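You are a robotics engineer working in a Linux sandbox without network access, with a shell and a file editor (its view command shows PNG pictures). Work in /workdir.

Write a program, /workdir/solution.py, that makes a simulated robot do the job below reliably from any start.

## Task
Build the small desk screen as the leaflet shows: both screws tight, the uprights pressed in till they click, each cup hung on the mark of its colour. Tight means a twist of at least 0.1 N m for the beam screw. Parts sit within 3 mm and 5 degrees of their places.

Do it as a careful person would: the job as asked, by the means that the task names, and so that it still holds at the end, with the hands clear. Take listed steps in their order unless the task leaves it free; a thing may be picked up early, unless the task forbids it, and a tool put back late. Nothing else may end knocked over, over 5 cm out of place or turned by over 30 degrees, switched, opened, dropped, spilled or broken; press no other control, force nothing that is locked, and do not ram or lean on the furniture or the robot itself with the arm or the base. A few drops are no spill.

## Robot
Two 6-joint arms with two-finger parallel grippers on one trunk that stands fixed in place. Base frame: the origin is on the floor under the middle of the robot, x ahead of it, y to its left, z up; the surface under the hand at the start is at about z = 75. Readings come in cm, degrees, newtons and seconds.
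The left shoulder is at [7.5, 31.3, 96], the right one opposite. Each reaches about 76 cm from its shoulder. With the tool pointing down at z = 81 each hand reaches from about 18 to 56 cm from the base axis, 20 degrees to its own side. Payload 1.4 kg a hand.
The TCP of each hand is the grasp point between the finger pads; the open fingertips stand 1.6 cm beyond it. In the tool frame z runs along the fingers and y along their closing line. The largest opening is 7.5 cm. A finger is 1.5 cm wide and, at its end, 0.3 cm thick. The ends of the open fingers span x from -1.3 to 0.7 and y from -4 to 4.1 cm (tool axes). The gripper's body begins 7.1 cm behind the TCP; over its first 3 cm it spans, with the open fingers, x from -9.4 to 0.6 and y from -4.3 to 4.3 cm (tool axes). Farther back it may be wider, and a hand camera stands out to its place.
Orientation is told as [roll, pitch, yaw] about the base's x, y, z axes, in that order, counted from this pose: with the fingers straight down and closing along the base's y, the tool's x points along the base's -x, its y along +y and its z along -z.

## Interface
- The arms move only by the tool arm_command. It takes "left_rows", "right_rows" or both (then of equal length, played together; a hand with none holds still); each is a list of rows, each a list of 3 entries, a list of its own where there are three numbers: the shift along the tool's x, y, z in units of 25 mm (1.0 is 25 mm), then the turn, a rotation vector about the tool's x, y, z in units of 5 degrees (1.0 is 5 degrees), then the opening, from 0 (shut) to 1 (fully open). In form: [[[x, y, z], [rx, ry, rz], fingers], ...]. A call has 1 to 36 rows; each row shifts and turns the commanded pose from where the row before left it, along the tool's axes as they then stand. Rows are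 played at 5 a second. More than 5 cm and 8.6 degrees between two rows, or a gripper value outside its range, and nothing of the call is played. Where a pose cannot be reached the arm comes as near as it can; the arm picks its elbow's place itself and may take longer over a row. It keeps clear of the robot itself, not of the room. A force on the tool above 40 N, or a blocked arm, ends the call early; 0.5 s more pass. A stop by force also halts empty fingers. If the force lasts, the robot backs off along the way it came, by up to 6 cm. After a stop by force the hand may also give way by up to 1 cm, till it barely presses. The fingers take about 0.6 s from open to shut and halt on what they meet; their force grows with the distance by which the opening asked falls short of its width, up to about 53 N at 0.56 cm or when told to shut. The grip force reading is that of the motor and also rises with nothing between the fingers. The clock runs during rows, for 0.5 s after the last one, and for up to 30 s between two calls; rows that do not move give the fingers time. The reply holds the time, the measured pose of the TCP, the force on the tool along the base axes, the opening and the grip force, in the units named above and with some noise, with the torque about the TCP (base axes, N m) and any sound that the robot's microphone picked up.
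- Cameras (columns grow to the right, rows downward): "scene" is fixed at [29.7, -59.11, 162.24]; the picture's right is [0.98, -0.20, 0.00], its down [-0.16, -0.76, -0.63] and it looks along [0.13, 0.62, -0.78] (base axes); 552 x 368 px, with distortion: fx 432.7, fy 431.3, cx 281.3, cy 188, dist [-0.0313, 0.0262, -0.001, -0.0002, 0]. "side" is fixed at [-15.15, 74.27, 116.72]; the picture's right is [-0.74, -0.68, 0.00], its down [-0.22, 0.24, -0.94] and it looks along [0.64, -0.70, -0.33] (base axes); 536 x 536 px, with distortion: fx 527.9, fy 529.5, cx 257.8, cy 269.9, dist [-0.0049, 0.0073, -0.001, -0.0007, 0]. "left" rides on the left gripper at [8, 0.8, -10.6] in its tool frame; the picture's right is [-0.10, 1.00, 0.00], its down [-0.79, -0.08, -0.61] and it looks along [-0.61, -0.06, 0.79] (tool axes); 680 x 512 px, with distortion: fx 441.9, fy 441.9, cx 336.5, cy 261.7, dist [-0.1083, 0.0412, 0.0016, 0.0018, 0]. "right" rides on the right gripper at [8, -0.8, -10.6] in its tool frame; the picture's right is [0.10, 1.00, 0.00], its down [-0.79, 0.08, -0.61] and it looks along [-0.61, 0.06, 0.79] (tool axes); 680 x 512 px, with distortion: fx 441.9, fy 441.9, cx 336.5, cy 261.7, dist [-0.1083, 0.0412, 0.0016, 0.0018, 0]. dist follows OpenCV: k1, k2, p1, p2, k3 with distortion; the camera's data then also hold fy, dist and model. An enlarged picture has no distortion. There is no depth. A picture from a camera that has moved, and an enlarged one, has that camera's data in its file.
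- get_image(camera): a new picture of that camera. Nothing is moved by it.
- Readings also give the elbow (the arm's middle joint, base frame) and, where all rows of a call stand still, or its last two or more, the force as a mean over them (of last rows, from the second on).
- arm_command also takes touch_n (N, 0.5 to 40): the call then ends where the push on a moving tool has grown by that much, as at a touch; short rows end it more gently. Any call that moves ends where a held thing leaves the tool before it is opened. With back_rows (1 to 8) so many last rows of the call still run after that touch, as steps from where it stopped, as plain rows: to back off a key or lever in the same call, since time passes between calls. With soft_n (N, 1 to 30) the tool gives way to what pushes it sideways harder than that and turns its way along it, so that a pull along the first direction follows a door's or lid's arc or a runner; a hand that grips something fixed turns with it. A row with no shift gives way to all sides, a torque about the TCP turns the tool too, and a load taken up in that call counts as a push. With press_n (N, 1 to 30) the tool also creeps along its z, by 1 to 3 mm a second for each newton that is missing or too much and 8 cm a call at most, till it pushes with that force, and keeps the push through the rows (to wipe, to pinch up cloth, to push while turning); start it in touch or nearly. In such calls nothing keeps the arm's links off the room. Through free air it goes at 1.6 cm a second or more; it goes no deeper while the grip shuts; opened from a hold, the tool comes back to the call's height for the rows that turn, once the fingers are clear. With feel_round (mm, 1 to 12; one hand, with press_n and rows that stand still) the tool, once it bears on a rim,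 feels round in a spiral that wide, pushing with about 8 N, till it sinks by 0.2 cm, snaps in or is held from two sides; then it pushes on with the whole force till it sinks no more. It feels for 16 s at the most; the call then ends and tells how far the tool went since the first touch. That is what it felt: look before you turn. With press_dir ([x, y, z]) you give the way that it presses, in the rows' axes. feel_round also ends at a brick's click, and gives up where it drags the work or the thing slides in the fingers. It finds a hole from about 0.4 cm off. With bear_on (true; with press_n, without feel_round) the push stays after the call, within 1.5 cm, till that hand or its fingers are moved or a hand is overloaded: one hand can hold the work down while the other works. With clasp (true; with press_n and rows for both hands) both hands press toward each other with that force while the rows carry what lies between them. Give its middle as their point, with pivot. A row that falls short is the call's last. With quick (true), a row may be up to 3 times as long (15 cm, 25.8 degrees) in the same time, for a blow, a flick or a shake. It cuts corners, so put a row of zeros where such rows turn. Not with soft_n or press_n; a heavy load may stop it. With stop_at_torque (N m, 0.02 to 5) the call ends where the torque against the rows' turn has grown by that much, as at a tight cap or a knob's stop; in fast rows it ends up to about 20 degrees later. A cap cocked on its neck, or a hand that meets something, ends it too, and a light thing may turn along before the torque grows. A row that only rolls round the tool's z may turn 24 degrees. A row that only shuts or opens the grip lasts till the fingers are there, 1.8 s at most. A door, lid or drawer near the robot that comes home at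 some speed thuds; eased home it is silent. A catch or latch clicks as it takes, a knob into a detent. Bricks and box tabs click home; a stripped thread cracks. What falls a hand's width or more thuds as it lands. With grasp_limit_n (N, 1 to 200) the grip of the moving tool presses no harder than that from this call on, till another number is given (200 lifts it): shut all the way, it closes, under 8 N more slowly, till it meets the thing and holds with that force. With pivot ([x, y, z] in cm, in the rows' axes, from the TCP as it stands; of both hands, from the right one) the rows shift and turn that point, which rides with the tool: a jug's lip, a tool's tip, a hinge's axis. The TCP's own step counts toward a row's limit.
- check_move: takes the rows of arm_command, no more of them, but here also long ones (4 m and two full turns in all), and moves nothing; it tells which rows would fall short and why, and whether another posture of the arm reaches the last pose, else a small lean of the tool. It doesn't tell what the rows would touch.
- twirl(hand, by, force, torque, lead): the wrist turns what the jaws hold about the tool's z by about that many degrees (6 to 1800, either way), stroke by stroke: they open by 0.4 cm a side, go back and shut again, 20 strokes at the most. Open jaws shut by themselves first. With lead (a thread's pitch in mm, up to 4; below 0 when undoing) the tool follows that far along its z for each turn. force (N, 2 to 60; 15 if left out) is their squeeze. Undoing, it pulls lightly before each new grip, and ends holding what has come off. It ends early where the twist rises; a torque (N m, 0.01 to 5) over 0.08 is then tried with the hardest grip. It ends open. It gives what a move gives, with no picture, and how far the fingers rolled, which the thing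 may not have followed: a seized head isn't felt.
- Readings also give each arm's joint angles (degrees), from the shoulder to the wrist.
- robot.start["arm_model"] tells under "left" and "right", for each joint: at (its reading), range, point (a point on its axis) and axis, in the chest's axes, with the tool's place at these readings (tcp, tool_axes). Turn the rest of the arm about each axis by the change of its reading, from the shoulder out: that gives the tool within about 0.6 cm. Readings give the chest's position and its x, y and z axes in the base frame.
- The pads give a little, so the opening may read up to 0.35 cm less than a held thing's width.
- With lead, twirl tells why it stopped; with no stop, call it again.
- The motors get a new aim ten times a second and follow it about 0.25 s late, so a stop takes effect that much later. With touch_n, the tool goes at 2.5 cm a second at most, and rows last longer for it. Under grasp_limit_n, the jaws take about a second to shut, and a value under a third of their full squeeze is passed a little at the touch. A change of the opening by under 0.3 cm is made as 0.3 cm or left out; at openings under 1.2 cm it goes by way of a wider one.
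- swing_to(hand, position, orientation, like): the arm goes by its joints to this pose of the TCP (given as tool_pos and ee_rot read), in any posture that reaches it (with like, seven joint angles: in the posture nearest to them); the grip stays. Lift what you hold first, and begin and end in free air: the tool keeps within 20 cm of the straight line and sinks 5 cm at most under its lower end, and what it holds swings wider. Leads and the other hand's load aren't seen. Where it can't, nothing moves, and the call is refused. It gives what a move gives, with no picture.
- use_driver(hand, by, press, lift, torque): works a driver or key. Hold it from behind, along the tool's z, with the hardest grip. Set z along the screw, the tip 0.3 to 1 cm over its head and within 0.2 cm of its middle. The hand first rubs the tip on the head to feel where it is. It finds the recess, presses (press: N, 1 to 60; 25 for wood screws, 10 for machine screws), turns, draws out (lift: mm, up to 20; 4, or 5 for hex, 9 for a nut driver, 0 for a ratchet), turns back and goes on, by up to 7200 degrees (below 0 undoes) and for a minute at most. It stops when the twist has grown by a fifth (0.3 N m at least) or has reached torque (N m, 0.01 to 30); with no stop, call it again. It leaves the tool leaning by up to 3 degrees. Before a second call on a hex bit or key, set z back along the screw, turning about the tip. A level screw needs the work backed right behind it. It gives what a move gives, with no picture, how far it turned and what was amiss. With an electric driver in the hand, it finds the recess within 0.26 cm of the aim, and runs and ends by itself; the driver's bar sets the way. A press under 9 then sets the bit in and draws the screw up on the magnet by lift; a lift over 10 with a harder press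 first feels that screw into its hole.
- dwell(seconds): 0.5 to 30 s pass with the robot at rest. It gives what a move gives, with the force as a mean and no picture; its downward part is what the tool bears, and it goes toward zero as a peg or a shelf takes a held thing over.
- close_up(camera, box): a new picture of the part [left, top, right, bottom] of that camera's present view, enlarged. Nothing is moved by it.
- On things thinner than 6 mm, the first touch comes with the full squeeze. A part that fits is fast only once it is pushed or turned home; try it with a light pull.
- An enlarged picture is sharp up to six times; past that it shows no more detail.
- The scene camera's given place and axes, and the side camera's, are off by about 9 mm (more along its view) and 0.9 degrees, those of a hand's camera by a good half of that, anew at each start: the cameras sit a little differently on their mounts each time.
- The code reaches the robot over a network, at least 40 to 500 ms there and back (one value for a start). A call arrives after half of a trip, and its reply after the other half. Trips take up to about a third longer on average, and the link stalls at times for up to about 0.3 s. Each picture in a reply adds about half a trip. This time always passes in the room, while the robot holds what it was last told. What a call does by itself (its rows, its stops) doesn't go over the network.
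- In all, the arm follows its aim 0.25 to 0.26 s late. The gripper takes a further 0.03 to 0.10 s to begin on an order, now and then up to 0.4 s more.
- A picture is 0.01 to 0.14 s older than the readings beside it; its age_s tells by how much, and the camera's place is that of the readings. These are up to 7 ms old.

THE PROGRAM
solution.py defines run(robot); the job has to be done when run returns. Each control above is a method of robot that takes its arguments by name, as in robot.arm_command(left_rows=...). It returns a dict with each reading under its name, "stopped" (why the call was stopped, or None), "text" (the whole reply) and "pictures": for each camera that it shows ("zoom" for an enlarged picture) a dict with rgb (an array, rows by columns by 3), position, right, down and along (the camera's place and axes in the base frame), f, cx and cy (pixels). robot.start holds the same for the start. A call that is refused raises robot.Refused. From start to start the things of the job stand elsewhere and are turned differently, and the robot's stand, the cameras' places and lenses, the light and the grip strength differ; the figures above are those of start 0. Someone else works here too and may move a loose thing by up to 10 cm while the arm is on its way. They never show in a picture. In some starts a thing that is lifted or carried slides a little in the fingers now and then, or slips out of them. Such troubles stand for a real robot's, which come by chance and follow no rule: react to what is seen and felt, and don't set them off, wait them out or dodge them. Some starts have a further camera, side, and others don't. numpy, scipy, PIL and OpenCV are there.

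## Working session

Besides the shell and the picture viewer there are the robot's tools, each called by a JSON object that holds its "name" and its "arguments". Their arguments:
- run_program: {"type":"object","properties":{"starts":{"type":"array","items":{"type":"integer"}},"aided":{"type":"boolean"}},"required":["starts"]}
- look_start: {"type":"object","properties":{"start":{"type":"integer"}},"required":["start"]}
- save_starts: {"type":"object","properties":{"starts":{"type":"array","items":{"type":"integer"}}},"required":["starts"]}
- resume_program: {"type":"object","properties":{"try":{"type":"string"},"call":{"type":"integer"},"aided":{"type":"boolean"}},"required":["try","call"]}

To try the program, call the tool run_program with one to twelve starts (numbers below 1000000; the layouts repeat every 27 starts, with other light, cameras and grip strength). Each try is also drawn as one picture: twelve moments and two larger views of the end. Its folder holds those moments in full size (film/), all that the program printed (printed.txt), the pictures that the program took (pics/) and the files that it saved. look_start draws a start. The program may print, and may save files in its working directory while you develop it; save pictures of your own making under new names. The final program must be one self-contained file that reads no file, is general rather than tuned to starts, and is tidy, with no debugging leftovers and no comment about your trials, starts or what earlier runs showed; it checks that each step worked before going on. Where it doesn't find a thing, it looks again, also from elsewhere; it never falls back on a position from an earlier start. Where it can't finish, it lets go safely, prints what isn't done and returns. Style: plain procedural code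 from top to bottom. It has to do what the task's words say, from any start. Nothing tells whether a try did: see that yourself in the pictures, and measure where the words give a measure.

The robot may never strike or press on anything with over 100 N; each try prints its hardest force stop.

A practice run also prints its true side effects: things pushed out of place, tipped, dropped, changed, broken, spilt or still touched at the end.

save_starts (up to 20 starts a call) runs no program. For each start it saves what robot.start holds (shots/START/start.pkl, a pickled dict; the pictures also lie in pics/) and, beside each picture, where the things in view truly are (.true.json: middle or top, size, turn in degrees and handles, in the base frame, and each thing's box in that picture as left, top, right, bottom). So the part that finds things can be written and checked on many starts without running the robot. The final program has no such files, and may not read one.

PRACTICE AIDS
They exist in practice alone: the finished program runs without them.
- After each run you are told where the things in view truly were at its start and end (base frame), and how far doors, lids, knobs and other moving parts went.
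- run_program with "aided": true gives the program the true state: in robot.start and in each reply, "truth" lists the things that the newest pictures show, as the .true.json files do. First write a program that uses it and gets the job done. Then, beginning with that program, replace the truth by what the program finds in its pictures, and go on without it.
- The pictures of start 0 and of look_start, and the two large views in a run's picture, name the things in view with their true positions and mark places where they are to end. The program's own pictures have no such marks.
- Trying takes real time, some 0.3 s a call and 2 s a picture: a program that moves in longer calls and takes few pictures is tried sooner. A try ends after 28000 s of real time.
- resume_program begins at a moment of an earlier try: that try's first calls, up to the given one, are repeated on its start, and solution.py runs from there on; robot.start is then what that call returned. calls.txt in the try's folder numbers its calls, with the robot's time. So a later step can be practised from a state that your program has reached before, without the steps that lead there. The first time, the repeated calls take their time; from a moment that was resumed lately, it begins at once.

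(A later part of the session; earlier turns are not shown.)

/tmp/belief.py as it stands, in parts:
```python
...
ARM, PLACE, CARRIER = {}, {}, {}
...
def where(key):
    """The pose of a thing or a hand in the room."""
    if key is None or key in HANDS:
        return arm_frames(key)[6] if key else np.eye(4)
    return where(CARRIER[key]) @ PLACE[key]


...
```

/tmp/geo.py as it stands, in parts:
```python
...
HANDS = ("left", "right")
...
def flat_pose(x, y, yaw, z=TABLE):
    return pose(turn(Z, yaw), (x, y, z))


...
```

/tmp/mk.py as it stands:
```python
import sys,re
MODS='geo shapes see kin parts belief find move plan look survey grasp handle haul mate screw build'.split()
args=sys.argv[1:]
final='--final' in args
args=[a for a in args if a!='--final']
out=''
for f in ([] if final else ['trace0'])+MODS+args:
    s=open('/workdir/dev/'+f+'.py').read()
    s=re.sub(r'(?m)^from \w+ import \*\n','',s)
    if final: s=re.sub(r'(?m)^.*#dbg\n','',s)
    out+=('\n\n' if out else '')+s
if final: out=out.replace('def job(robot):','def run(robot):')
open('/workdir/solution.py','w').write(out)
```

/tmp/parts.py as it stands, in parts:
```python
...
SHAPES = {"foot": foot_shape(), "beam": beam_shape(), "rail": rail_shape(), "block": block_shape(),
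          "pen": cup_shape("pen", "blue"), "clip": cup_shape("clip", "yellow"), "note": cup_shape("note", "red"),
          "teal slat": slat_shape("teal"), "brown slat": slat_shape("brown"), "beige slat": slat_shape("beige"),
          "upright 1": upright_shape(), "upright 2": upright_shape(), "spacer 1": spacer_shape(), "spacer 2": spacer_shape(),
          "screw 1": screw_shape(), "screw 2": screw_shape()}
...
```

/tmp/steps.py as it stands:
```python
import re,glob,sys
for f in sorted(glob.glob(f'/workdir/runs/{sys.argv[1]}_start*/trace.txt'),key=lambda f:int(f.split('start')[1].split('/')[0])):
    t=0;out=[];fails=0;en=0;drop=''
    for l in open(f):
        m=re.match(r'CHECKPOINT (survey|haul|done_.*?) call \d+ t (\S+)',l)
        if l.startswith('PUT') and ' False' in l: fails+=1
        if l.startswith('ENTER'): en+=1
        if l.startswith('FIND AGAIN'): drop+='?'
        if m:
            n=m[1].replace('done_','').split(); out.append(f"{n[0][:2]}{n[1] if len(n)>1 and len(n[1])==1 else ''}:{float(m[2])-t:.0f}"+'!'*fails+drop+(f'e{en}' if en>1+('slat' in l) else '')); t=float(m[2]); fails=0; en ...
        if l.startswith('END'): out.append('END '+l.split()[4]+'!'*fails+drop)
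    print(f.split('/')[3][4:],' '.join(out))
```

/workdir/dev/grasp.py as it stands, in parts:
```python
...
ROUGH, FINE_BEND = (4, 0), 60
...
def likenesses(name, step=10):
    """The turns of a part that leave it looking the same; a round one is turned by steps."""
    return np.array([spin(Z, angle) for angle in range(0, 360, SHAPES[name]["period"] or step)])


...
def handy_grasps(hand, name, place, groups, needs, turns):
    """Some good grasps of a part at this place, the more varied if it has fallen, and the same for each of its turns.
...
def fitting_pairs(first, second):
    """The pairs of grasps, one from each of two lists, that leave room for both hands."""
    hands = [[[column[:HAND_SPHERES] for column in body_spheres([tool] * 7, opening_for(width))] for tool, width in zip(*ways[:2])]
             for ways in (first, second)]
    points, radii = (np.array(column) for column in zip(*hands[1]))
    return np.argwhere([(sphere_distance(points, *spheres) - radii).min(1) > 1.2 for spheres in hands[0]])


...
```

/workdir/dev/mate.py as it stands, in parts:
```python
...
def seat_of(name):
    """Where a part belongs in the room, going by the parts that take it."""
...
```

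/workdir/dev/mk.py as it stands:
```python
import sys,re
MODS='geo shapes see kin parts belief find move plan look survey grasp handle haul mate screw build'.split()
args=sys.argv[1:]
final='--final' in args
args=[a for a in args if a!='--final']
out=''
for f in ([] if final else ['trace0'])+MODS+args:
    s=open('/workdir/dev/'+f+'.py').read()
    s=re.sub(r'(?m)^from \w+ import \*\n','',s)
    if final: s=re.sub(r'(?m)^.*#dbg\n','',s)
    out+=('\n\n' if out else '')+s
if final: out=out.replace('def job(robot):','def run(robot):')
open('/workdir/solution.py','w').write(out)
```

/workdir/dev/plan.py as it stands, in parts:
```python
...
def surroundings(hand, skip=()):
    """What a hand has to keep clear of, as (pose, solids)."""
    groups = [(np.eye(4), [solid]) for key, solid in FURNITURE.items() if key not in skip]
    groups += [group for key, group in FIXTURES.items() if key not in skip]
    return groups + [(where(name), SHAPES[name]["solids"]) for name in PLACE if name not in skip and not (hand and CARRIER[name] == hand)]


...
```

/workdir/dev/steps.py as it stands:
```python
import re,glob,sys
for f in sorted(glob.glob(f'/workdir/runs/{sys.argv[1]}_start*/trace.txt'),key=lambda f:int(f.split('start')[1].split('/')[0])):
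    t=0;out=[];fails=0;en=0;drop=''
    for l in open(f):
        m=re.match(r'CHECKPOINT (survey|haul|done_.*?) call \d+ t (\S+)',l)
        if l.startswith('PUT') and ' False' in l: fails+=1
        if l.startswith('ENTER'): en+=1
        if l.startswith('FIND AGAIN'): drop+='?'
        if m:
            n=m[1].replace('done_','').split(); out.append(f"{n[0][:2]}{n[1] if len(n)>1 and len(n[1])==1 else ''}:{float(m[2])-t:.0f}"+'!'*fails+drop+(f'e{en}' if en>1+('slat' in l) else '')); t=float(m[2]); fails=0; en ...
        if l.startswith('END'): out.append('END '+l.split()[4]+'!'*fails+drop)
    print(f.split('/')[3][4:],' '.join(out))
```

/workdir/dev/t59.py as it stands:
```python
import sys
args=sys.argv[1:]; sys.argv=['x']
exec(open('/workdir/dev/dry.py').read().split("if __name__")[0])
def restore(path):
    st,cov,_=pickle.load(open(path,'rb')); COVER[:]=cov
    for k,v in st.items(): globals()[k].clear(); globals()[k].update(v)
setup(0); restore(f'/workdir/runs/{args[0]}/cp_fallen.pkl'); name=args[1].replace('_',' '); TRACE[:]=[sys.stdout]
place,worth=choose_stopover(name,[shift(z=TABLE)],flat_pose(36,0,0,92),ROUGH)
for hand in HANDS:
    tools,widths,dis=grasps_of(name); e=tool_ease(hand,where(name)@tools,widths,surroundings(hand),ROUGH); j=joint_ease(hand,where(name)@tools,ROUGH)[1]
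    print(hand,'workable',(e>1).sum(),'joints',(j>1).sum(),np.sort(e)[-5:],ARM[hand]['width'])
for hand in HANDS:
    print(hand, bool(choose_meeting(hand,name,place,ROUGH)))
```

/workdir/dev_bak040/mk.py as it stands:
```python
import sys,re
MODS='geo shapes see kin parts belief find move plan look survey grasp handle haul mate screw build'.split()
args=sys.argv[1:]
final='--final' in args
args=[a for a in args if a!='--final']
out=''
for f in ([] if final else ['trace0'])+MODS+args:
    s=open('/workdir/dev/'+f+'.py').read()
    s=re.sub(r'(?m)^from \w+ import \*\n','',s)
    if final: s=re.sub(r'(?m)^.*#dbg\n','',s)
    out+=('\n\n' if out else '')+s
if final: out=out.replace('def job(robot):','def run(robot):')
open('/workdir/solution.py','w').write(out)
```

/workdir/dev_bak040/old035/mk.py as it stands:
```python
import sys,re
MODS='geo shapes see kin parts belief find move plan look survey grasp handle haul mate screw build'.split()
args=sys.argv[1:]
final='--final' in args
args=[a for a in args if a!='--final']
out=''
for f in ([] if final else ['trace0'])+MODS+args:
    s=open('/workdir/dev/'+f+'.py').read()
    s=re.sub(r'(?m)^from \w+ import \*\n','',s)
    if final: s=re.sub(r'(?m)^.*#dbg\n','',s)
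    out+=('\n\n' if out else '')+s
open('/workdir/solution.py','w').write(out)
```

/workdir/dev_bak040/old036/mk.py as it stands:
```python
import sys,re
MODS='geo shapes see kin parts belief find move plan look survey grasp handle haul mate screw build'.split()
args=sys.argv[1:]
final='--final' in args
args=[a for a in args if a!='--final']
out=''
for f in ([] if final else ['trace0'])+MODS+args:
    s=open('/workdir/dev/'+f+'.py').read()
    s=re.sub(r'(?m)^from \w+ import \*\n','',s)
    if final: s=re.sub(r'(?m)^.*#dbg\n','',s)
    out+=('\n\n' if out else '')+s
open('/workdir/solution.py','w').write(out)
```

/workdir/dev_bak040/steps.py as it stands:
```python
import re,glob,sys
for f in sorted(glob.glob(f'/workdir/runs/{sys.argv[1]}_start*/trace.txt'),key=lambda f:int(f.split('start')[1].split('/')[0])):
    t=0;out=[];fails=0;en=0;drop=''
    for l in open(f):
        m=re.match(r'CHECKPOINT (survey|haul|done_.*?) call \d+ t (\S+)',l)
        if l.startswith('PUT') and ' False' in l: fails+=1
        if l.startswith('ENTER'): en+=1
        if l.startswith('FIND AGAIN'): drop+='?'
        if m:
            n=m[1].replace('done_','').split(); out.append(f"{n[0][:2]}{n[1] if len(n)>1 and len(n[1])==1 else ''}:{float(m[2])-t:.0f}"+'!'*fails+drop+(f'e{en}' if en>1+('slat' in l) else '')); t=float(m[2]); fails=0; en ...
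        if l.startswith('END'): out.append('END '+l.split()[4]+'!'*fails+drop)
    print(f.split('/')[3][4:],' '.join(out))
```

```bash
cd /workdir/dev; cat > /tmp/p.py <<'EOF'
import sys
sys.argv=['x','041_start9','teal_slat']
exec(open('/workdir/dev/t59.py').read().split("for hand in HANDS:\n    tools")[0])
turns=likenesses(name,90)
giving = handy_grasps('left', name, where(name), surroundings('left'), ROUGH, turns[:1])
for seat in (place, seat_of(name) if 'upright 1' in PLACE and CARRIER['upright 1']=='foot' else flat_pose(38,0,-140,90)):
    taking = handy_grasps('right', name, seat, surroundings('right', [name]) + [(seat, SHAPES[name]["solids"])], ROUGH, turns)
    print(len(giving[0]),len(taking[0]), len(fitting_pairs(giving,taking)) if len(taking[0]) else None)
print(giving[0][:,:3,3])
EOF
OMP_NUM_THREADS=1 python3 /tmp/p.py 2>&1 | tail -32
```

```text
  stopover teal slat [48.83 52.12 75.00] -175.09 appeal -35.00 -35.00 6.67 cost 0.05 1120
25 0 None
25 80 602
[[ 7.   1.4  2.2]
 [ 0.   1.4  2.2]
 [ 0.   1.4  2.2]
 [ 7.   1.4  2.2]
 [ 0.   1.3  2.2]
 [-3.5  1.4  2.2]
 [ 3.5  1.4  2.2]
 [ 3.5  1.4  2.2]
 [ 0.   1.4  2.2]
 [-7.   1.4  2.2]
 [-7.   1.4  2.2]
 [-3.5  1.4  2.2]
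 [ 7.   1.4  2.2]
 [-3.5  1.4  2.2]
 [ 7.   1.3  2.2]
 [-7.   1.4  2.2]
 [ 7.   1.4  2.2]
 [ 7.   1.4  2.2]
 [ 3.5  1.4  2.2]
 [ 3.5  1.3  2.2]
 [ 0.   1.4  2.2]
 [-3.5  1.4  2.2]
 [ 3.5  1.4  2.2]
 [ 3.5  1.4  2.2]
 [ 7.   1.4  2.2]]
```

```bash
cd /workdir/dev; python3 mk.py devrun x1; python3 -m py_compile /workdir/solution.py && wc /workdir/solution.py; rm -rf /workdir/dev_bak042; mkdir /workdir/dev_bak042; cp *.py /workdir/dev_bak042/
```

```text
  2742  17937 138775 /workdir/solution.py
```

{"name": "run_program", "arguments": {"starts": [40,41,42,43,44,45,46,54,55,56,57,58], "aided": true}}

```text
start 40: the program ran to its end; ended at 3279 s after 1609 calls; force stops 1, the hardest at 40 N; side effects: none; picture: runs/042_start40/film.png
truly, at the start (base frame, cm): screen foot middle [61.5, 7.0, 77.4], turned -90.0 degrees; round spacer middle [74.1, 32.4, 76.5], turned 169.0 degrees; round spacer middle [64.5, 40.9, 76.5], turned 165.0 degrees; short beam middle [40.5, -15.9, 76.2], turned -88.0 degrees; felt slat middle [31.2, 27.5, 77.8], turned -78.0 degrees; felt slat middle [34.9, 28.2, 77.8], turned -78.0 degrees; felt slat middle [27.5, 26.7, 77.8], turned -78.0 degrees; top rail middle [32.3, -11.0, 75.7], turned -84.0 degrees; pen cup middle [49.0, -11.3, 79.4], turned -91.0 degrees; clip cup middle [50.2, -21.1, 77.7], turned -98.0 degrees; note cup middle [49.9, -30.6, 78.4], turned -83.0 degrees; beam screw middle [49.0, 35.4, 77.2], turned 176.0 degrees; grooved upright middle [52.6, 44.7, 84.5], turned -94.0 degrees; beam screw middle [48.7, 31.4, 77.2], turned 176.0 degrees; grooved upright middle [52.2, 38.7, 84.5], turned -94.0 degrees; slat rest middle [31.2, 27.5, 76.0], turned -78.0 degrees
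truly, at the end (base frame, cm): screen foot middle [38.0, 1.9, 77.4], turned -136.0 degrees; round spacer middle [45.2, 8.8, 77.3], turned 57.0 degrees; round spacer middle [30.8, -5.1, 77.3], turned -23.0 degrees; short beam middle [38.0, 2.0, 80.0], turned -136.0 degrees; felt slat middle [38.0, 2.0, 84.1], turned -136.0 degrees; felt slat middle [38.0, 1.9, 88.5], turned -136.0 degrees; felt slat middle [37.9, 1.9, 92.9], turned -136.0 degrees; top rail middle [38.0, 2.1, 96.1], turned -135.0 degrees; pen cup middle [44.2, 10.7, 92.7], turned -135.0 degrees; clip cup middle [36.8, 3.4, 94.5], turned -135.0 degrees; note cup middle [29.4, -4.2, 93.7], turned -136.0 degrees; beam screw middle [30.9, -5.1, 80.4], turned 75.0 degrees; grooved upright middle [25.7, -10.1, 88.0], turned 44.0 degrees; beam screw middle [45.2, 8.9, 80.4], turned 66.0 degrees; grooved upright middle [50.3, 14.0, 87.9], turned -136.0 degrees; slat rest middle [31.2, 27.5, 76.0], turned -78.0 degrees
The desk screen is built.

start 41: the program ran to its end; ended at 3044 s after 1665 calls; force stops 0; side effects: none; picture: runs/042_start41/film.png
truly, at the start (base frame, cm): screen foot middle [61.9, 8.7, 77.4], turned -91.0 degrees; round spacer middle [73.2, 26.6, 76.5], turned 160.0 degrees; round spacer middle [61.0, 40.1, 76.5], turned -153.0 degrees; short beam middle [41.8, -16.1, 76.2], turned -87.0 degrees; felt slat middle [32.5, 28.3, 77.8], turned -85.0 degrees; felt slat middle [36.3, 28.7, 77.8], turned -85.0 degrees; felt slat middle [28.7, 28.0, 77.8], turned -85.0 degrees; top rail middle [29.5, -11.3, 75.7], turned -89.0 degrees; pen cup middle [52.7, -13.7, 79.4], turned -87.0 degrees; clip cup middle [53.9, -22.1, 77.7], turned -106.0 degrees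; note cup middle [57.1, -37.0, 78.4], turned -114.0 degrees; beam screw middle [49.5, 31.1, 77.2], turned -179.0 degrees; grooved upright middle [52.4, 40.7, 84.5], turned -89.0 degrees; beam screw middle [49.6, 27.1, 77.2], turned -179.0 degrees; grooved upright middle [52.5, 34.7, 84.5], turned -89.0 degrees; slat rest middle [32.5, 28.3, 76.0], turned -85.0 degrees
truly, at the end (base frame, cm): screen foot middle [38.0, 2.1, 77.4], turned -134.0 degrees; round spacer middle [44.9, 9.3, 77.3], turned 60.0 degrees; round spacer middle [31.0, -5.1, 77.3], turned 55.0 degrees; short beam middle [37.9, 2.2, 80.0], turned -134.0 degrees; felt slat middle [37.9, 2.1, 84.1], turned -134.0 degrees; felt slat middle [37.9, 2.1, 88.5], turned -134.0 degrees; felt slat middle [37.9, 2.1, 92.9], turned -134.0 degrees; top rail middle [38.0, 2.2, 96.1], turned -134.0 degrees; pen cup middle [44.1, 11.1, 92.7], turned -134.0 degrees; clip cup middle [36.8, 3.5, 94.5], turned -134.0 degrees; note cup middle [29.5, -4.2, 93.7], turned -134.0 degrees; beam screw middle [31.0, -5.1, 80.4], turned 53.0 degrees; grooved upright middle [25.9, -10.2, 87.9], turned 47.0 degrees; beam screw middle [45.0, 9.3, 80.4], turned 70.0 degrees; grooved upright middle [49.9, 14.5, 87.9], turned -134.0 degrees; slat rest middle [32.3, 28.3, 76.0], turned -84.0 degrees
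The desk screen is built.

start 42: the program ran to its end; ended at 3609 s after 1748 calls; force stops 1, the hardest at 40 N; side effects: none; picture: runs/042_start42/film.png
truly, at the start (base frame, cm): screen foot middle [61.5, 7.0, 77.4], turned -90.0 degrees; round spacer middle [74.0, 30.7, 76.5], turned 153.0 degrees; round spacer middle [63.8, 44.2, 76.5], turned -175.0 degrees; short beam middle [42.8, -14.5, 76.2], turned -86.0 degrees; felt slat middle [35.0, 32.4, 77.8], turned -88.0 degrees; felt slat middle [38.8, 32.5, 77.8], turned -88.0 degrees; felt slat middle [31.2, 32.3, 77.8], turned -88.0 degrees; top rail middle [29.2, -11.6, 75.7], turned -100.0 degrees; pen cup middle [51.1, -12.6, 79.4], turned -88.0 degrees; clip cup middle [53.7, -20.6, 77.7], turned -78.0 degrees; note cup middle [53.1, -31.2, 78.4], turned -93.0 degrees; beam screw middle [48.8, 24.3, 77.2], turned -179.0 degrees; grooved upright middle [51.6, 33.9, 84.5], turned -89.0 degrees; beam screw middle [48.8, 20.4, 77.2], turned -179.0 degrees; grooved upright middle [51.7, 27.9, 84.5], turned -89.0 degrees; slat rest middle [35.0, 32.4, 76.0], turned -88.0 degrees
truly, at the end (base frame, cm): screen foot middle [38.8, 1.1, 77.4], turned -133.0 degrees; round spacer middle [45.7, 8.4, 77.3], turned 144.0 degrees; round spacer middle [32.0, -6.1, 77.3], turned 22.0 degrees; short beam middle [38.9, 1.2, 80.0], turned -134.0 degrees; felt slat middle [38.9, 1.2, 84.1], turned -134.0 degrees; felt slat middle [38.9, 1.1, 88.5], turned -134.0 degrees; felt slat middle [38.9, 1.1, 92.9], turned -134.0 degrees; top rail middle [38.9, 1.2, 96.1], turned -134.0 degrees; pen cup middle [44.9, 10.1, 92.7], turned -134.0 degrees; clip cup middle [37.7, 2.6, 94.5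], turned -134.0 degrees; note cup middle [30.6, -5.2, 93.7], turned -134.0 degrees; beam screw middle [32.0, -6.1, 80.4], turned 69.0 degrees; grooved upright middle [27.0, -11.3, 87.9], turned 46.0 degrees; beam screw middle [45.7, 8.4, 80.4], turned 94.0 degrees; grooved upright middle [50.7, 13.6, 88.0], turned -134.0 degrees; slat rest middle [34.9, 32.4, 76.0], turned -88.0 degrees
The desk screen is built.

start 43: the program ran to its end; ended at 3028 s after 1744 calls; force stops 0; side effects: none; picture: runs/042_start43/film.png
truly, at the start (base frame, cm): screen foot middle [61.9, 6.3, 77.4], turned -90.0 degrees; round spacer middle [71.0, 28.8, 76.5], turned -161.0 degrees; round spacer middle [68.4, 44.8, 76.5], turned -141.0 degrees; short beam middle [42.8, -21.6, 76.2], turned -92.0 degrees; felt slat middle [34.8, 28.6, 77.8], turned -96.0 degrees; felt slat middle [38.6, 28.2, 77.8], turned -96.0 degrees; felt slat middle [31.0, 28.9, 77.8], turned -96.0 degrees; top rail middle [31.2, -14.3, 75.7], turned -101.0 degrees; pen cup middle [51.5, -13.1, 79.4], turned -92.0 degrees; clip cup middle [51.0, -24.4, 77.7], turned -105.0 degrees; note cup middle [51.4, -34.6, 78.4], turned -108.0 degrees; beam screw middle [49.5, 21.7, 77.2], turned 179.0 degrees; grooved upright middle [52.6, 31.2, 84.5], turned -91.0 degrees; beam screw middle [49.5, 17.7, 77.2], turned 179.0 degrees; grooved upright middle [52.6, 25.2, 84.5], turned -91.0 degrees; slat rest middle [34.8, 28.6, 76.0], turned -96.0 degrees
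truly, at the end (base frame, cm): screen foot middle [38.5, 1.1, 77.4], turned -142.0 degrees; round spacer middle [46.4, 7.2, 77.3], turned 78.0 degrees; round spacer middle [30.7, -5.1, 77.3], turned 113.0 degrees; short beam middle [38.5, 1.0, 80.0], turned 38.0 degrees; felt slat middle [38.6, 1.0, 84.1], turned -142.0 degrees; felt slat middle [38.5, 1.0, 88.5], turned 38.0 degrees; felt slat middle [38.5, 1.0, 92.9], turned -142.0 degrees; top rail middle [38.5, 1.2, 96.1], turned -142.0 degrees; pen cup middle [45.7, 9.0, 92.7], turned -142.0 degrees; clip cup middle [37.5, 2.6, 94.5], turned -142.0 degrees; note cup middle [29.3, -4.1, 93.7], turned -142.0 degrees; beam screw middle [30.6, -5.1, 80.4], turned 57.0 degrees; grooved upright middle [25.0, -9.6, 87.9], turned 39.0 degrees; beam screw middle [46.4, 7.2, 80.4], turned 94.0 degrees; grooved upright middle [52.0, 11.7, 88.0], turned -141.0 degrees; slat rest middle [34.8, 28.6, 76.0], turned -96.0 degrees
The desk screen is built.

start 44: the program ran to its end; ended at 3245 s after 1724 calls; force stops 1, the hardest at 40 N; side effects: none; picture: runs/042_start44/film.png
truly, at the start (base frame, cm): screen foot middle [61.4, 5.8, 77.4], turned -90.0 degrees; round spacer middle [64.2, 30.8, 76.5], turned 153.0 degrees; round spacer middle [68.7, 42.3, 76.5], turned -156.0 degrees; short beam middle [41.3, -18.4, 76.2], turned -89.0 degrees; felt slat middle [30.6, 27.1, 77.8], turned -109.0 degrees; felt slat middle [34.2, 25.9, 77.8], turned -109.0 degrees; felt slat middle [27.0, 28.4, 77.8], turned -109.0 degrees; top rail middle [28.8, -13.9, 75.7], turned -73.0 degrees; pen cup middle [50.7, -4.4, 79.4], turned -117.0 degrees; clip cup middle [49.2, -14.7, 77.7], turned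 -108.0 degrees; note cup middle [54.2, -32.9, 78.4], turned -82.0 degrees; beam screw middle [49.6, 31.3, 77.2], turned 177.0 degrees; grooved upright middle [53.2, 40.6, 84.5], turned -93.0 degrees; beam screw middle [49.4, 27.3, 77.2], turned 177.0 degrees; grooved upright middle [52.8, 34.6, 84.5], turned -93.0 degrees; slat rest middle [30.6, 27.1, 76.0], turned -109.0 degrees
truly, at the end (base frame, cm): screen foot middle [38.6, 1.5, 77.4], turned -139.0 degrees; round spacer middle [46.2, 8.0, 77.3], turned -4.0 degrees; round spacer middle [31.0, -5.0, 77.3], turned 32.0 degrees; short beam middle [38.6, 1.6, 80.0], turned 41.0 degrees; felt slat middle [38.7, 1.6, 84.1], turned -139.0 degrees; felt slat middle [38.7, 1.6, 88.5], turned -139.0 degrees; felt slat middle [38.7, 1.6, 92.9], turned 41.0 degrees; top rail middle [38.7, 1.6, 96.1], turned -139.0 degrees; pen cup middle [45.5, 9.8, 92.7], turned -139.0 degrees; clip cup middle [37.6, 3.0, 94.5], turned -139.0 degrees; note cup middle [29.8, -4.0, 93.7], turned -139.0 degrees; beam screw middle [31.0, -5.0, 80.4], turned 66.0 degrees; grooved upright middle [25.6, -9.6, 87.9], turned 41.0 degrees; beam screw middle [46.2, 8.0, 80.4], turned 13.0 degrees; grooved upright middle [51.7, 12.8, 87.9], turned -139.0 degrees; slat rest middle [30.8, 27.1, 76.0], turned -109.0 degrees
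The desk screen is built.

start 45: the program ran to its end; ended at 2803 s after 1729 calls; force stops 0; side effects: none; picture: runs/042_start45/film.png
truly, at the start (base frame, cm): screen foot middle [61.5, 7.0, 77.4], turned -90.0 degrees; round spacer middle [64.9, 29.8, 76.5], turned 156.0 degrees; round spacer middle [63.0, 44.7, 76.5], turned 178.0 degrees; short beam middle [41.6, -19.8, 76.2], turned -91.0 degrees; felt slat middle [33.9, 28.1, 77.8], turned -79.0 degrees; felt slat middle [37.7, 28.8, 77.8], turned -79.0 degrees; felt slat middle [30.2, 27.3, 77.8], turned -79.0 degrees; top rail middle [33.1, -17.2, 75.7], turned -99.0 degrees; pen cup middle [49.1, -12.6, 79.4], turned -91.0 degrees; clip cup middle [51.2, -25.1, 77.7], turned -108.0 degrees; note cup middle [50.5, -35.2, 78.4], turned -103.0 degrees; beam screw middle [49.8, 34.3, 77.2], turned -177.0 degrees; grooved upright middle [52.3, 44.0, 84.5], turned -87.0 degrees; beam screw middle [50.1, 30.3, 77.2], turned -177.0 degrees; grooved upright middle [52.6, 38.0, 84.5], turned -87.0 degrees; slat rest middle [33.9, 28.1, 76.0], turned -79.0 degrees
truly, at the end (base frame, cm): screen foot middle [38.6, 1.1, 77.4], turned -141.0 degrees; round spacer middle [46.3, 7.4, 77.3], turned 177.0 degrees; round spacer middle [30.8, -5.2, 77.3], turned 46.0 degrees; short beam middle [38.5, 1.2, 80.0], turned -141.0 degrees; felt slat middle [38.5, 1.2, 84.1], turned -141.0 degrees; felt slat middle [38.5, 1.1, 88.5], turned -141.0 degrees; felt slat middle [38.5, 1.1, 92.9], turned 39.0 degrees; top rail middle [38.5, 1.1, 96.1], turned -141.0 degrees; pen cup middle [45.4, 9.1, 92.7], turned -141.0 degrees; clip cup middle [37.4, 2.6, 94.5], turned -141.0 degrees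; note cup middle [29.4, -4.2, 93.7], turned -141.0 degrees; beam screw middle [30.8, -5.2, 80.4], turned 49.0 degrees; grooved upright middle [25.2, -9.6, 87.9], turned 39.0 degrees; grooved upright middle [51.9, 12.1, 87.9], turned -141.0 degrees; slat rest middle [33.9, 28.1, 76.0], turned -79.0 degrees; fittings block middle [51.1, 37.6, 76.1], turned -87.0 degrees
The desk screen is built.

start 46: the program ran to its end; ended at 3356 s after 1738 calls; force stops 0; side effects: none; picture: runs/042_start46/film.png
truly, at the start (base frame, cm): screen foot middle [61.9, 6.3, 77.4], turned -89.0 degrees; round spacer middle [65.4, 29.1, 76.5], turned 168.0 degrees; round spacer middle [72.6, 40.0, 76.5], turned 164.0 degrees; short beam middle [43.4, -9.3, 76.2], turned -89.0 degrees; felt slat middle [32.5, 26.3, 77.8], turned -89.0 degrees; felt slat middle [36.3, 26.4, 77.8], turned -89.0 degrees; felt slat middle [28.7, 26.2, 77.8], turned -89.0 degrees; top rail middle [32.8, -13.0, 75.7], turned -105.0 degrees; pen cup middle [50.7, -10.7, 79.4], turned -89.0 degrees; clip cup middle [51.6, -21.4, 77.7], turned -105.0 degrees; note cup middle [53.5, -30.9, 78.4], turned -108.0 degrees; grooved upright middle [52.0, 41.1, 84.5], turned -82.0 degrees; grooved upright middle [52.9, 35.1, 84.5], turned -82.0 degrees; slat rest middle [32.5, 26.3, 76.0], turned -89.0 degrees; fittings block middle [51.5, 34.7, 76.1], turned -82.0 degrees; cross screwdriver middle [61.9, -26.5, 76.5], turned -87.0 degrees
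truly, at the end (base frame, cm): screen foot middle [40.0, 2.7, 77.4], turned -135.0 degrees; round spacer middle [47.0, 9.7, 77.3], turned 38.0 degrees; round spacer middle [32.9, -4.5, 77.3], turned 93.0 degrees; short beam middle [40.0, 2.7, 80.0], turned 45.0 degrees; felt slat middle [40.1, 2.8, 84.1], turned -135.0 degrees; felt slat middle [40.0, 2.6, 88.5], turned -135.0 degrees; felt slat middle [40.0, 2.6, 92.9], turned -135.0 degrees; top rail middle [40.0, 2.8, 96.1], turned -135.0 degrees; pen cup middle [46.1, 11.5, 92.7], turned -135.0 degrees; clip cup middle [38.8, 4.1, 94.5], turned -135.0 degrees; note cup middle [31.6, -3.4, 93.7], turned -135.0 degrees; grooved upright middle [27.9, -9.5, 87.9], turned 46.0 degrees; grooved upright middle [52.1, 14.9, 87.9], turned -135.0 degrees; slat rest middle [32.5, 26.3, 76.0], turned -89.0 degrees; fittings block middle [51.5, 34.7, 76.1], turned -82.0 degrees; cross screwdriver middle [61.9, -26.5, 76.5], turned -87.0 degrees
The desk screen is built.

start 54: the program ran to its end; ended at 2721 s after 1736 calls; force stops 0; side effects: none; picture: runs/042_start54/film.png
truly, at the start (base frame, cm): screen foot middle [61.5, 7.0, 77.4], turned -90.0 degrees; round spacer middle [72.6, 31.4, 76.5], turned -164.0 degrees; round spacer middle [63.0, 36.3, 76.5], turned -167.0 degrees; short beam middle [42.4, -13.1, 76.2], turned -84.0 degrees; felt slat middle [34.7, 29.9, 77.8], turned -92.0 degrees; felt slat middle [38.5, 29.8, 77.8], turned -92.0 degrees; felt slat middle [30.9, 30.0, 77.8], turned -92.0 degrees; top rail middle [33.5, -12.7, 75.7], turned -92.0 degrees; pen cup middle [53.1, -14.9, 79.4], turned -84.0 degrees; clip cup middle [52.9, -22.2, 77.7], turned -92.0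 degrees; note cup middle [52.6, -33.1, 78.4], turned -83.0 degrees; grooved upright middle [53.9, 41.5, 84.5], turned -98.0 degrees; grooved upright middle [53.0, 35.5, 84.5], turned -98.0 degrees; slat rest middle [34.7, 29.9, 76.0], turned -92.0 degrees; fittings block middle [51.5, 35.5, 76.1], turned -98.0 degrees
truly, at the end (base frame, cm): screen foot middle [39.1, 3.3, 77.4], turned -130.0 degrees; round spacer middle [45.5, 10.9, 77.3], turned 75.0 degrees; round spacer middle [32.7, -4.4, 77.3], turned 66.0 degrees; short beam middle [39.1, 3.3, 80.0], turned 50.0 degrees; felt slat middle [39.1, 3.3, 84.1], turned 51.0 degrees; felt slat middle [39.1, 3.2, 88.5], turned -130.0 degrees; felt slat middle [39.1, 3.2, 92.9], turned 50.0 degrees; top rail middle [39.2, 3.3, 96.1], turned -129.0 degrees; pen cup middle [44.5, 12.6, 92.7], turned -129.0 degrees; clip cup middle [37.8, 4.5, 94.5], turned -129.0 degrees; note cup middle [31.2, -3.8, 93.7], turned -130.0 degrees; grooved upright middle [28.1, -10.0, 87.9], turned 51.0 degrees; grooved upright middle [50.0, 16.5, 87.9], turned -130.0 degrees; slat rest middle [34.7, 29.9, 76.0], turned -92.0 degrees; fittings block middle [51.5, 35.5, 76.1], turned -98.0 degrees
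The desk screen is built.

start 55: the program ran to its end; ended at 2825 s after 1770 calls; force stops 1, the hardest at 40 N; side effects: none; picture: runs/042_start55/film.png
truly, at the start (base frame, cm): screen foot middle [61.5, 7.0, 77.4], turned -90.0 degrees; round spacer middle [72.4, 26.9, 76.5], turned -145.0 degrees; round spacer middle [61.0, 28.6, 76.5], turned -175.0 degrees; short beam middle [40.6, -14.1, 76.2], turned -87.0 degrees; felt slat middle [33.6, 26.3, 77.8], turned -98.0 degrees; felt slat middle [37.4, 25.8, 77.8], turned -98.0 degrees; felt slat middle [29.8, 26.8, 77.8], turned -98.0 degrees; top rail middle [30.8, -11.2, 75.7], turned -103.0 degrees; pen cup middle [49.2, -10.2, 79.4], turned -74.0 degrees; clip cup middle [49.7, -20.4, 77.7], turned -70.0 degrees; note cup middle [53.5, -29.9, 78.4], turned -74.0 degrees; beam screw middle [48.8, 26.0, 77.2], turned 179.0 degrees; grooved upright middle [51.9, 35.5, 84.5], turned -91.0 degrees; beam screw middle [48.8, 22.0, 77.2], turned 179.0 degrees; grooved upright middle [51.8, 29.5, 84.5], turned -91.0 degrees; slat rest middle [33.6, 26.3, 76.0], turned -98.0 degrees
truly, at the end (base frame, cm): screen foot middle [38.5, 1.5, 77.4], turned -146.0 degrees; round spacer middle [30.1, -4.1, 77.3], turned 71.0 degrees; round spacer middle [46.8, 6.9, 77.3], turned 61.0 degrees; short beam middle [38.5, 1.5, 80.0], turned -146.0 degrees; felt slat middle [38.5, 1.5, 84.1], turned -146.0 degrees; felt slat middle [38.5, 1.4, 88.5], turned 34.0 degrees; felt slat middle [38.4, 1.4, 92.9], turned 34.0 degrees; top rail middle [38.6, 1.5, 96.1], turned -146.0 degrees; pen cup middle [46.3, 8.9, 92.7], turned -146.0 degrees; clip cup middle [37.6, 3.1, 94.5], turned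 -146.0 degrees; note cup middle [29.0, -3.0, 93.7], turned -146.0 degrees; beam screw middle [30.2, -4.0, 80.4], turned 61.0 degrees; grooved upright middle [24.2, -8.1, 87.9], turned 34.0 degrees; beam screw middle [46.8, 7.0, 80.4], turned -170.0 degrees; grooved upright middle [52.8, 11.1, 87.9], turned -147.0 degrees; slat rest middle [33.5, 26.3, 76.0], turned -98.0 degrees
The desk screen is built.

start 56: the program ran to its end; ended at 2744 s after 1761 calls; force stops 0; side effects: none; picture: runs/042_start56/film.png
truly, at the start (base frame, cm): screen foot middle [61.5, 7.0, 77.4], turned -90.0 degrees; round spacer middle [72.6, 29.4, 76.5], turned -151.0 degrees; round spacer middle [59.9, 32.9, 76.5], turned 162.0 degrees; short beam middle [40.9, -20.2, 76.2], turned -86.0 degrees; felt slat middle [34.2, 32.0, 77.8], turned -83.0 degrees; felt slat middle [38.0, 32.5, 77.8], turned -83.0 degrees; felt slat middle [30.4, 31.6, 77.8], turned -83.0 degrees; top rail middle [32.9, -6.9, 75.7], turned -94.0 degrees; pen cup middle [50.9, -9.2, 79.4], turned -81.0 degrees; clip cup middle [51.2, -18.2, 77.7], turned -94.0 degrees; note cup middle [51.1, -32.6, 78.4], turned -89.0 degrees; beam screw middle [49.5, 30.5, 77.2], turned 180.0 degrees; grooved upright middle [52.5, 40.0, 84.5], turned -90.0 degrees; beam screw middle [49.5, 26.5, 77.2], turned 180.0 degrees; grooved upright middle [52.5, 34.0, 84.5], turned -90.0 degrees; slat rest middle [34.2, 32.0, 76.0], turned -83.0 degrees
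truly, at the end (base frame, cm): screen foot middle [39.8, 2.8, 77.4], turned -137.0 degrees; round spacer middle [47.2, 9.6, 77.3], turned -110.0 degrees; round spacer middle [32.6, -4.0, 77.3], turned 31.0 degrees; short beam middle [39.8, 2.8, 80.0], turned -137.0 degrees; felt slat middle [39.8, 2.8, 84.1], turned -137.0 degrees; felt slat middle [39.8, 2.7, 88.5], turned -137.0 degrees; felt slat middle [39.8, 2.7, 92.9], turned -137.0 degrees; top rail middle [39.9, 2.8, 96.1], turned -137.0 degrees; pen cup middle [46.3, 11.3, 92.7], turned -137.0 degrees; clip cup middle [38.7, 4.2, 94.5], turned -137.0 degrees; note cup middle [31.2, -3.1, 93.7], turned -137.0 degrees; grooved upright middle [27.2, -8.9, 87.9], turned 44.0 degrees; grooved upright middle [52.4, 14.5, 87.9], turned -136.0 degrees; slat rest middle [34.1, 32.0, 76.0], turned -83.0 degrees; fittings block middle [51.0, 33.7, 76.1], turned -90.0 degrees
The desk screen is built.

start 57: the program ran to its end; ended at 3057 s after 1690 calls; force stops 0; side effects: none; picture: runs/042_start57/film.png
truly, at the start (base frame, cm): screen foot middle [61.5, 7.0, 77.4], turned -90.0 degrees; round spacer middle [63.5, 29.6, 76.5], turned 176.0 degrees; round spacer middle [70.5, 43.6, 76.5], turned -171.0 degrees; short beam middle [42.0, -13.4, 76.2], turned -84.0 degrees; felt slat middle [31.5, 28.3, 77.8], turned -91.0 degrees; felt slat middle [35.3, 28.2, 77.8], turned -91.0 degrees; felt slat middle [27.7, 28.4, 77.8], turned -91.0 degrees; top rail middle [29.0, -10.8, 75.7], turned -72.0 degrees; pen cup middle [54.5, -15.1, 79.4], turned -96.0 degrees; clip cup middle [52.4, -22.7, 77.7], turned -96.0 degrees; note cup middle [53.6, -36.1, 78.4], turned -95.0 degrees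; beam screw middle [48.4, 30.1, 77.2], turned -177.0 degrees; grooved upright middle [50.9, 39.7, 84.5], turned -87.0 degrees; beam screw middle [48.6, 26.1, 77.2], turned -177.0 degrees; grooved upright middle [51.2, 33.7, 84.5], turned -87.0 degrees; slat rest middle [31.5, 28.3, 76.0], turned -91.0 degrees
truly, at the end (base frame, cm): screen foot middle [38.4, 2.1, 77.4], turned -134.0 degrees; round spacer middle [45.3, 9.3, 77.3], turned 50.0 degrees; round spacer middle [31.5, -5.1, 77.3], turned 37.0 degrees; short beam middle [38.3, 2.1, 80.0], turned 46.0 degrees; felt slat middle [38.4, 2.1, 84.1], turned -134.0 degrees; felt slat middle [38.3, 2.0, 88.5], turned 46.0 degrees; felt slat middle [38.2, 2.0, 92.9], turned -134.0 degrees; top rail middle [38.3, 2.2, 96.1], turned -134.0 degrees; pen cup middle [44.3, 11.1, 92.7], turned -134.0 degrees; clip cup middle [37.0, 3.5, 94.5], turned -134.0 degrees; note cup middle [29.9, -4.3, 93.7], turned -134.0 degrees; beam screw middle [31.5, -5.1, 80.4], turned 82.0 degrees; grooved upright middle [26.4, -10.3, 88.0], turned 47.0 degrees; beam screw middle [45.3, 9.3, 80.4], turned 66.0 degrees; grooved upright middle [50.2, 14.6, 87.9], turned -134.0 degrees; slat rest middle [31.6, 28.3, 76.0], turned -91.0 degrees
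The desk screen is built.

start 58: the program ran to its end; ended at 3164 s after 1674 calls; force stops 0; side effects: none; picture: runs/042_start58/film.png
truly, at the start (base frame, cm): screen foot middle [61.5, 7.0, 77.4], turned -90.0 degrees; round spacer middle [71.1, 33.2, 76.5], turned -178.0 degrees; round spacer middle [60.2, 36.7, 76.5], turned 161.0 degrees; short beam middle [41.7, -14.0, 76.2], turned -93.0 degrees; felt slat middle [34.3, 28.8, 77.8], turned -85.0 degrees; felt slat middle [38.0, 29.1, 77.8], turned -85.0 degrees; felt slat middle [30.5, 28.5, 77.8], turned -85.0 degrees; top rail middle [27.7, -11.8, 75.7], turned -90.0 degrees; pen cup middle [50.4, -11.6, 79.4], turned -80.0 degrees; clip cup middle [50.3, -20.8, 77.7], turned -109.0 degrees; note cup middle [50.4, -35.5, 78.4], turned -93.0 degrees; beam screw middle [48.4, 30.3, 77.2], turned 176.0 degrees; grooved upright middle [52.1, 39.6, 84.5], turned -94.0 degrees; beam screw middle [48.1, 26.3, 77.2], turned 176.0 degrees; grooved upright middle [51.7, 33.6, 84.5], turned -94.0 degrees; slat rest middle [34.3, 28.8, 76.0], turned -85.0 degrees
truly, at the end (base frame, cm): screen foot middle [39.0, 3.5, 77.4], turned -137.0 degrees; round spacer middle [46.3, 10.3, 77.3], turned 69.0 degrees; round spacer middle [31.7, -3.3, 77.3], turned -29.0 degrees; short beam middle [39.0, 3.6, 80.0], turned 43.0 degrees; felt slat middle [38.9, 3.6, 84.1], turned -137.0 degrees; felt slat middle [39.0, 3.5, 88.5], turned 43.0 degrees; felt slat middle [38.9, 3.5, 92.9], turned -137.0 degrees; top rail middle [39.0, 3.7, 96.1], turned -137.0 degrees; pen cup middle [45.5, 12.1, 92.7], turned -137.0 degrees; clip cup middle [37.8, 5.0, 94.5], turned -137.0 degrees;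 note cup middle [30.3, -2.2, 93.7], turned -138.0 degrees; grooved upright middle [26.3, -8.1, 87.9], turned 43.0 degrees; grooved upright middle [51.6, 15.2, 88.0], turned -138.0 degrees; slat rest middle [34.1, 28.8, 76.0], turned -85.0 degrees; fittings block middle [50.1, 33.4, 76.1], turned -94.0 degrees; cross screwdriver middle [62.2, -28.1, 76.5], turned -99.0 degrees
The desk screen is built.
```

```bash
cd /workdir/dev; python3 steps.py 042 2>&1 | cut -c1-230; grep -h "DROPPED\|FIND AGAIN\|^.*FOUND\|Traceback\|SQUARED" /workdir/runs/042_start*/trace.txt | cut -c1-110 | head -40
```

```text
start40 su:75 ha:344 sp1:162 sp2:135 be:140 sc1:502 sc2:484 up1:130 up2:157 br:215 be:199 te:159 ra:125 pe:153 cl:142 no:146 END 3276.90
start41 su:85 ha:378 sp1:130 sp2:106 be:119 sc1:436 sc2:418 up1:111 up2:150 br:190 be:206 te:182 ra:125 pe:143 cl:132 no:123 END 3043.30
start42 su:66 ha:440 sp1:129 sp2:124 be:192!? sc1:562 sc2:518 up1:125 up2:155 br:237 be:213 te:221 ra:128 pe:196 cl:148 no:142 END 3606.60
start43 su:60 ha:367 sp1:116 sp2:120 be:113 sc1:439 sc2:438 up1:147 up2:127 br:232e3 be:195 te:190 ra:116 pe:118 cl:121 no:120 END 3027.40
start44 su:64 ha:434? sp1:134 sp2:113 be:129 sc1:558 sc2:438 up1:136 up2:142 br:201 be:188 te:194 ra:132 pe:108 cl:123 no:139 END 3243.80
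start45 su:105 ha:338 sp1:114 sp2:108 be:99 sc1:463 sc2:381 up1:107 up2:100 br:182 be:180 te:169 ra:110 pe:114 cl:120 no:106 END 2802.80
start46 su:75 ha:438? sp1:178!? sp2:142 be:150 sc1:484 sc2:474 up1:136 up2:138 br:226 be:190 te:198 ra:132 pe:113 cl:135 no:135 END 3353.90
start54 su:61 ha:290 sp1:118 sp2:103 be:114 sc1:394 sc2:366 up1:109 up2:105 br:195 be:188 te:192 ra:106 pe:136 cl:109 no:124 END 2720.40
start55 su:70 ha:290 sp1:115 sp2:116 be:99 sc1:403 sc2:464 up1:112 up2:105 br:181 be:174 te:194 ra:108 pe:118 cl:112 no:156!? END 2824.90
start56 su:79 ha:310 sp1:110 sp2:100 be:97 sc1:431 sc2:416 up1:107 up2:129 br:183 be:175 te:159 ra:100 pe:109 cl:122 no:110 END 2744.00
start57 su:76 ha:393 sp1:126 sp2:169!? be:106 sc1:444 sc2:419 up1:115 up2:136 br:196 be:188 te:188 ra:117 pe:126 cl:120 no:127 END 3055.60
start58 su:70 ha:411 sp1:144 sp2:109 be:123 sc1:475 sc2:447 up1:108 up2:139 br:210 be:189 te:199 ra:131 pe:143 cl:132 no:126 END 3162.90
DROPPED beam 0.00 [40.11 49.11 93.44] ({'name': 'screen foot', 'centre': [38.8, 1.1, 77.4], 'size': [34.0, 10.
FIND AGAIN beam [40.02 49.16 93.44]
FOUND beam True [42.09 51.57 75.02] 0.03 ((foot [-0.46 0.32 -0.01] -0.16 0) (rail [-0.39 0.27 0.00] -0.32 0) (
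DROPPED clip 1.37 [49.29 -14.48 78.92] ({'name': 'screen foot', 'centre': [61.4, 5.8, 77.4], 'size': [34.0, 10
FIND AGAIN clip [49.28 -14.44 78.93]
FOUND clip True [49.07 -14.61 74.97] 0.20 ((foot [-0.13 0.25 -0.00] 0.25 0) (rail [0.07 0.17 0.01] 0.50 0) (pe
DROPPED beam 0.00 [40.91 -8.08 85.38] ({'name': 'screen foot', 'centre': [61.9, 6.3, 77.4], 'size': [34.0, 10.
FIND AGAIN beam [40.92 -8.09 85.40]
FOUND beam True [41.29 -8.47 75.00] 0.67 ((foot [-0.60 -0.18 -0.01] -0.62 0) (rail [-0.77 -0.21 0.01] 0.12 0) 
DROPPED spacer 1 0.00 [63.81 26.80 79.47] ({'name': 'screen foot', 'centre': [40.0, 2.6, 77.4], 'size': [34.0,
FIND AGAIN spacer 1 [63.82 26.82 79.47]
FOUND spacer 1 True [65.16 28.83 74.98] 0.97 ((foot [-0.82 -0.01 0.01] 0.34 0) (rail [-0.86 -0.19 0.00] 0.10 0
FIND AGAIN note [53.22 -30.23 75.00]
FOUND note True [52.72 -22.96 74.94] 0.34 ((foot [-0.21 -0.24 -0.01] -0.48 0) (pen [-0.22 -0.23 -0.03] -0.49 1
FIND AGAIN spacer 2 [64.31 29.80 75.00]
FOUND spacer 2 True [71.32 43.92 75.00] 1.35 ((foot [0.94 0.22 0.02] 0.65 0) (beam [0.73 0.20 -0.00] -0.04 0) 
```

```bash
cd /workdir/runs; for s in 40 41 42 43 44 45 46 54 55 56 57 58; do echo "== $s"; grep -h "PUT .* False\|DROPPED\|FIND AGAIN\|out of reach\|stopped" 042_start$s/trace.txt | cut -c1-130 | head -14; done
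```

```text
== 40
REPLY 144 arm_command stopped in row 6 (right hand): the arm was blocked; the commanded pose is now the measured one
STOPPED right stopped in row 6 (right hand): the arm was blocked; the commanded pose is now the measured one
REPLY 901 arm_command stopped in row 1 (left hand): the force on the tool passed its limit at 40 N (the readings are from after th
STOPPED left stopped in row 1 (left hand): the force on the tool passed its limit at 40 N (the readings are from after the stop); 
== 41
REPLY 625 arm_command stopped in row 2 (left hand): the held thing left the tool; the commanded pose is now the measured one
STOPPED left stopped in row 2 (left hand): the held thing left the tool; the commanded pose is now the measured one
== 42
REPLY 349 arm_command heard: thud | stopped in row 11 (left hand): the held thing left the tool; the commanded pose is now the mea
STOPPED left stopped in row 11 (left hand): the held thing left the tool; the commanded pose is now the measured one
DROPPED beam 0.00 [40.11 49.11 93.44] ({'name': 'screen foot', 'centre': [38.8, 1.1, 77.4], 'size': [34.0, 10.0, 4.8], 'yaw': -133
FIND AGAIN beam [40.02 49.16 93.44]
PUT beam False ((beam [-0.61 0.27 0.02] 0.14 0))
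REPLY 711 arm_command stopped in row 2 (left hand): the held thing left the tool; the commanded pose is now the measured one
STOPPED left stopped in row 2 (left hand): the held thing left the tool; the commanded pose is now the measured one
REPLY 722 arm_command stopped in row 2 (left hand): the force on the tool passed its limit at 40 N (the readings are from after th
STOPPED left stopped in row 2 (left hand): the force on the tool passed its limit at 40 N (the readings are from after the stop); 
REPLY 733 arm_command stopped in row 2 (left hand): the held thing left the tool; the commanded pose is now the measured one
STOPPED left stopped in row 2 (left hand): the held thing left the tool; the commanded pose is now the measured one
== 43
REPLY 665 arm_command stopped in row 2 (left hand): the held thing left the tool; the commanded pose is now the measured one
STOPPED left stopped in row 2 (left hand): the held thing left the tool; the commanded pose is now the measured one
== 44
REPLY 112 arm_command stopped in row 8 (right hand): the held thing left the tool; the commanded pose is now the measured one
STOPPED right stopped in row 8 (right hand): the held thing left the tool; the commanded pose is now the measured one
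DROPPED clip 1.37 [49.29 -14.48 78.92] ({'name': 'screen foot', 'centre': [61.4, 5.8, 77.4], 'size': [34.0, 10.0, 4.8], 'yaw': -90
FIND AGAIN clip [49.28 -14.44 78.93]
REPLY 708 arm_command stopped in row 10 (left hand): the held thing left the tool; the commanded pose is now the measured one
STOPPED left stopped in row 10 (left hand): the held thing left the tool; the commanded pose is now the measured one
REPLY 746 arm_command stopped in row 2 (left hand): the force on the tool passed its limit at 40 N (the readings are from after th
STOPPED left stopped in row 2 (left hand): the force on the tool passed its limit at 40 N (the readings are from after the stop); 
== 45
REPLY 655 arm_command stopped in row 6 (left hand): the held thing left the tool; the commanded pose is now the measured one
STOPPED left stopped in row 6 (left hand): the held thing left the tool; the commanded pose is now the measured one
REPLY 711 arm_command stopped in row 2 (left hand): the held thing left the tool; the commanded pose is now the measured one
STOPPED left stopped in row 2 (left hand): the held thing left the tool; the commanded pose is now the measured one
== 46
REPLY 93 arm_command stopped in row 8 (left hand): the held thing left the tool; the commanded pose is now the measured one
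STOPPED left stopped in row 8 (left hand): the held thing left the tool; the commanded pose is now the measured one
DROPPED beam 0.00 [40.91 -8.08 85.38] ({'name': 'screen foot', 'centre': [61.9, 6.3, 77.4], 'size': [34.0, 10.0, 4.8], 'yaw': -89.
FIND AGAIN beam [40.92 -8.09 85.40]
REPLY 199 arm_command stopped in row 6 (right hand): the arm was blocked; the commanded pose is now the measured one
STOPPED right stopped in row 6 (right hand): the arm was blocked; the commanded pose is now the measured one
REPLY 257 arm_command stopped in row 6 (left hand): the held thing left the tool; the commanded pose is now the measured one
STOPPED left stopped in row 6 (left hand): the held thing left the tool; the commanded pose is now the measured one
DROPPED spacer 1 0.00 [63.81 26.80 79.47] ({'name': 'screen foot', 'centre': [40.0, 2.6, 77.4], 'size': [34.0, 10.0, 4.8], 'yaw': 
FIND AGAIN spacer 1 [63.82 26.82 79.47]
PUT spacer 1 False ((spacer 1 [-0.55 -0.19 -0.02] 0.00 0))
== 54
== 55
REPLY 537 arm_command stopped in row 7 (left hand): the force on the tool passed its limit at 40 N (the readings are from after th
STOPPED left stopped in row 7 (left hand): the force on the tool passed its limit at 40 N (the readings are from after the stop); 
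FIND AGAIN note [53.22 -30.23 75.00]
PUT note False ((note [-0.17 -0.38 -0.06] -0.35 0))
== 56
REPLY 542 arm_command stopped in row 12 (left hand): the held thing left the tool; the commanded pose is now the measured one
STOPPED left stopped in row 12 (left hand): the held thing left the tool; the commanded pose is now the measured one
REPLY 660 arm_command stopped in row 2 (left hand): the held thing left the tool; the commanded pose is now the measured one
STOPPED left stopped in row 2 (left hand): the held thing left the tool; the commanded pose is now the measured one
== 57
FIND AGAIN spacer 2 [64.31 29.80 75.00]
PUT spacer 2 False ((spacer 2 [0.85 0.30 -0.00] 0.00 0))
== 58
```

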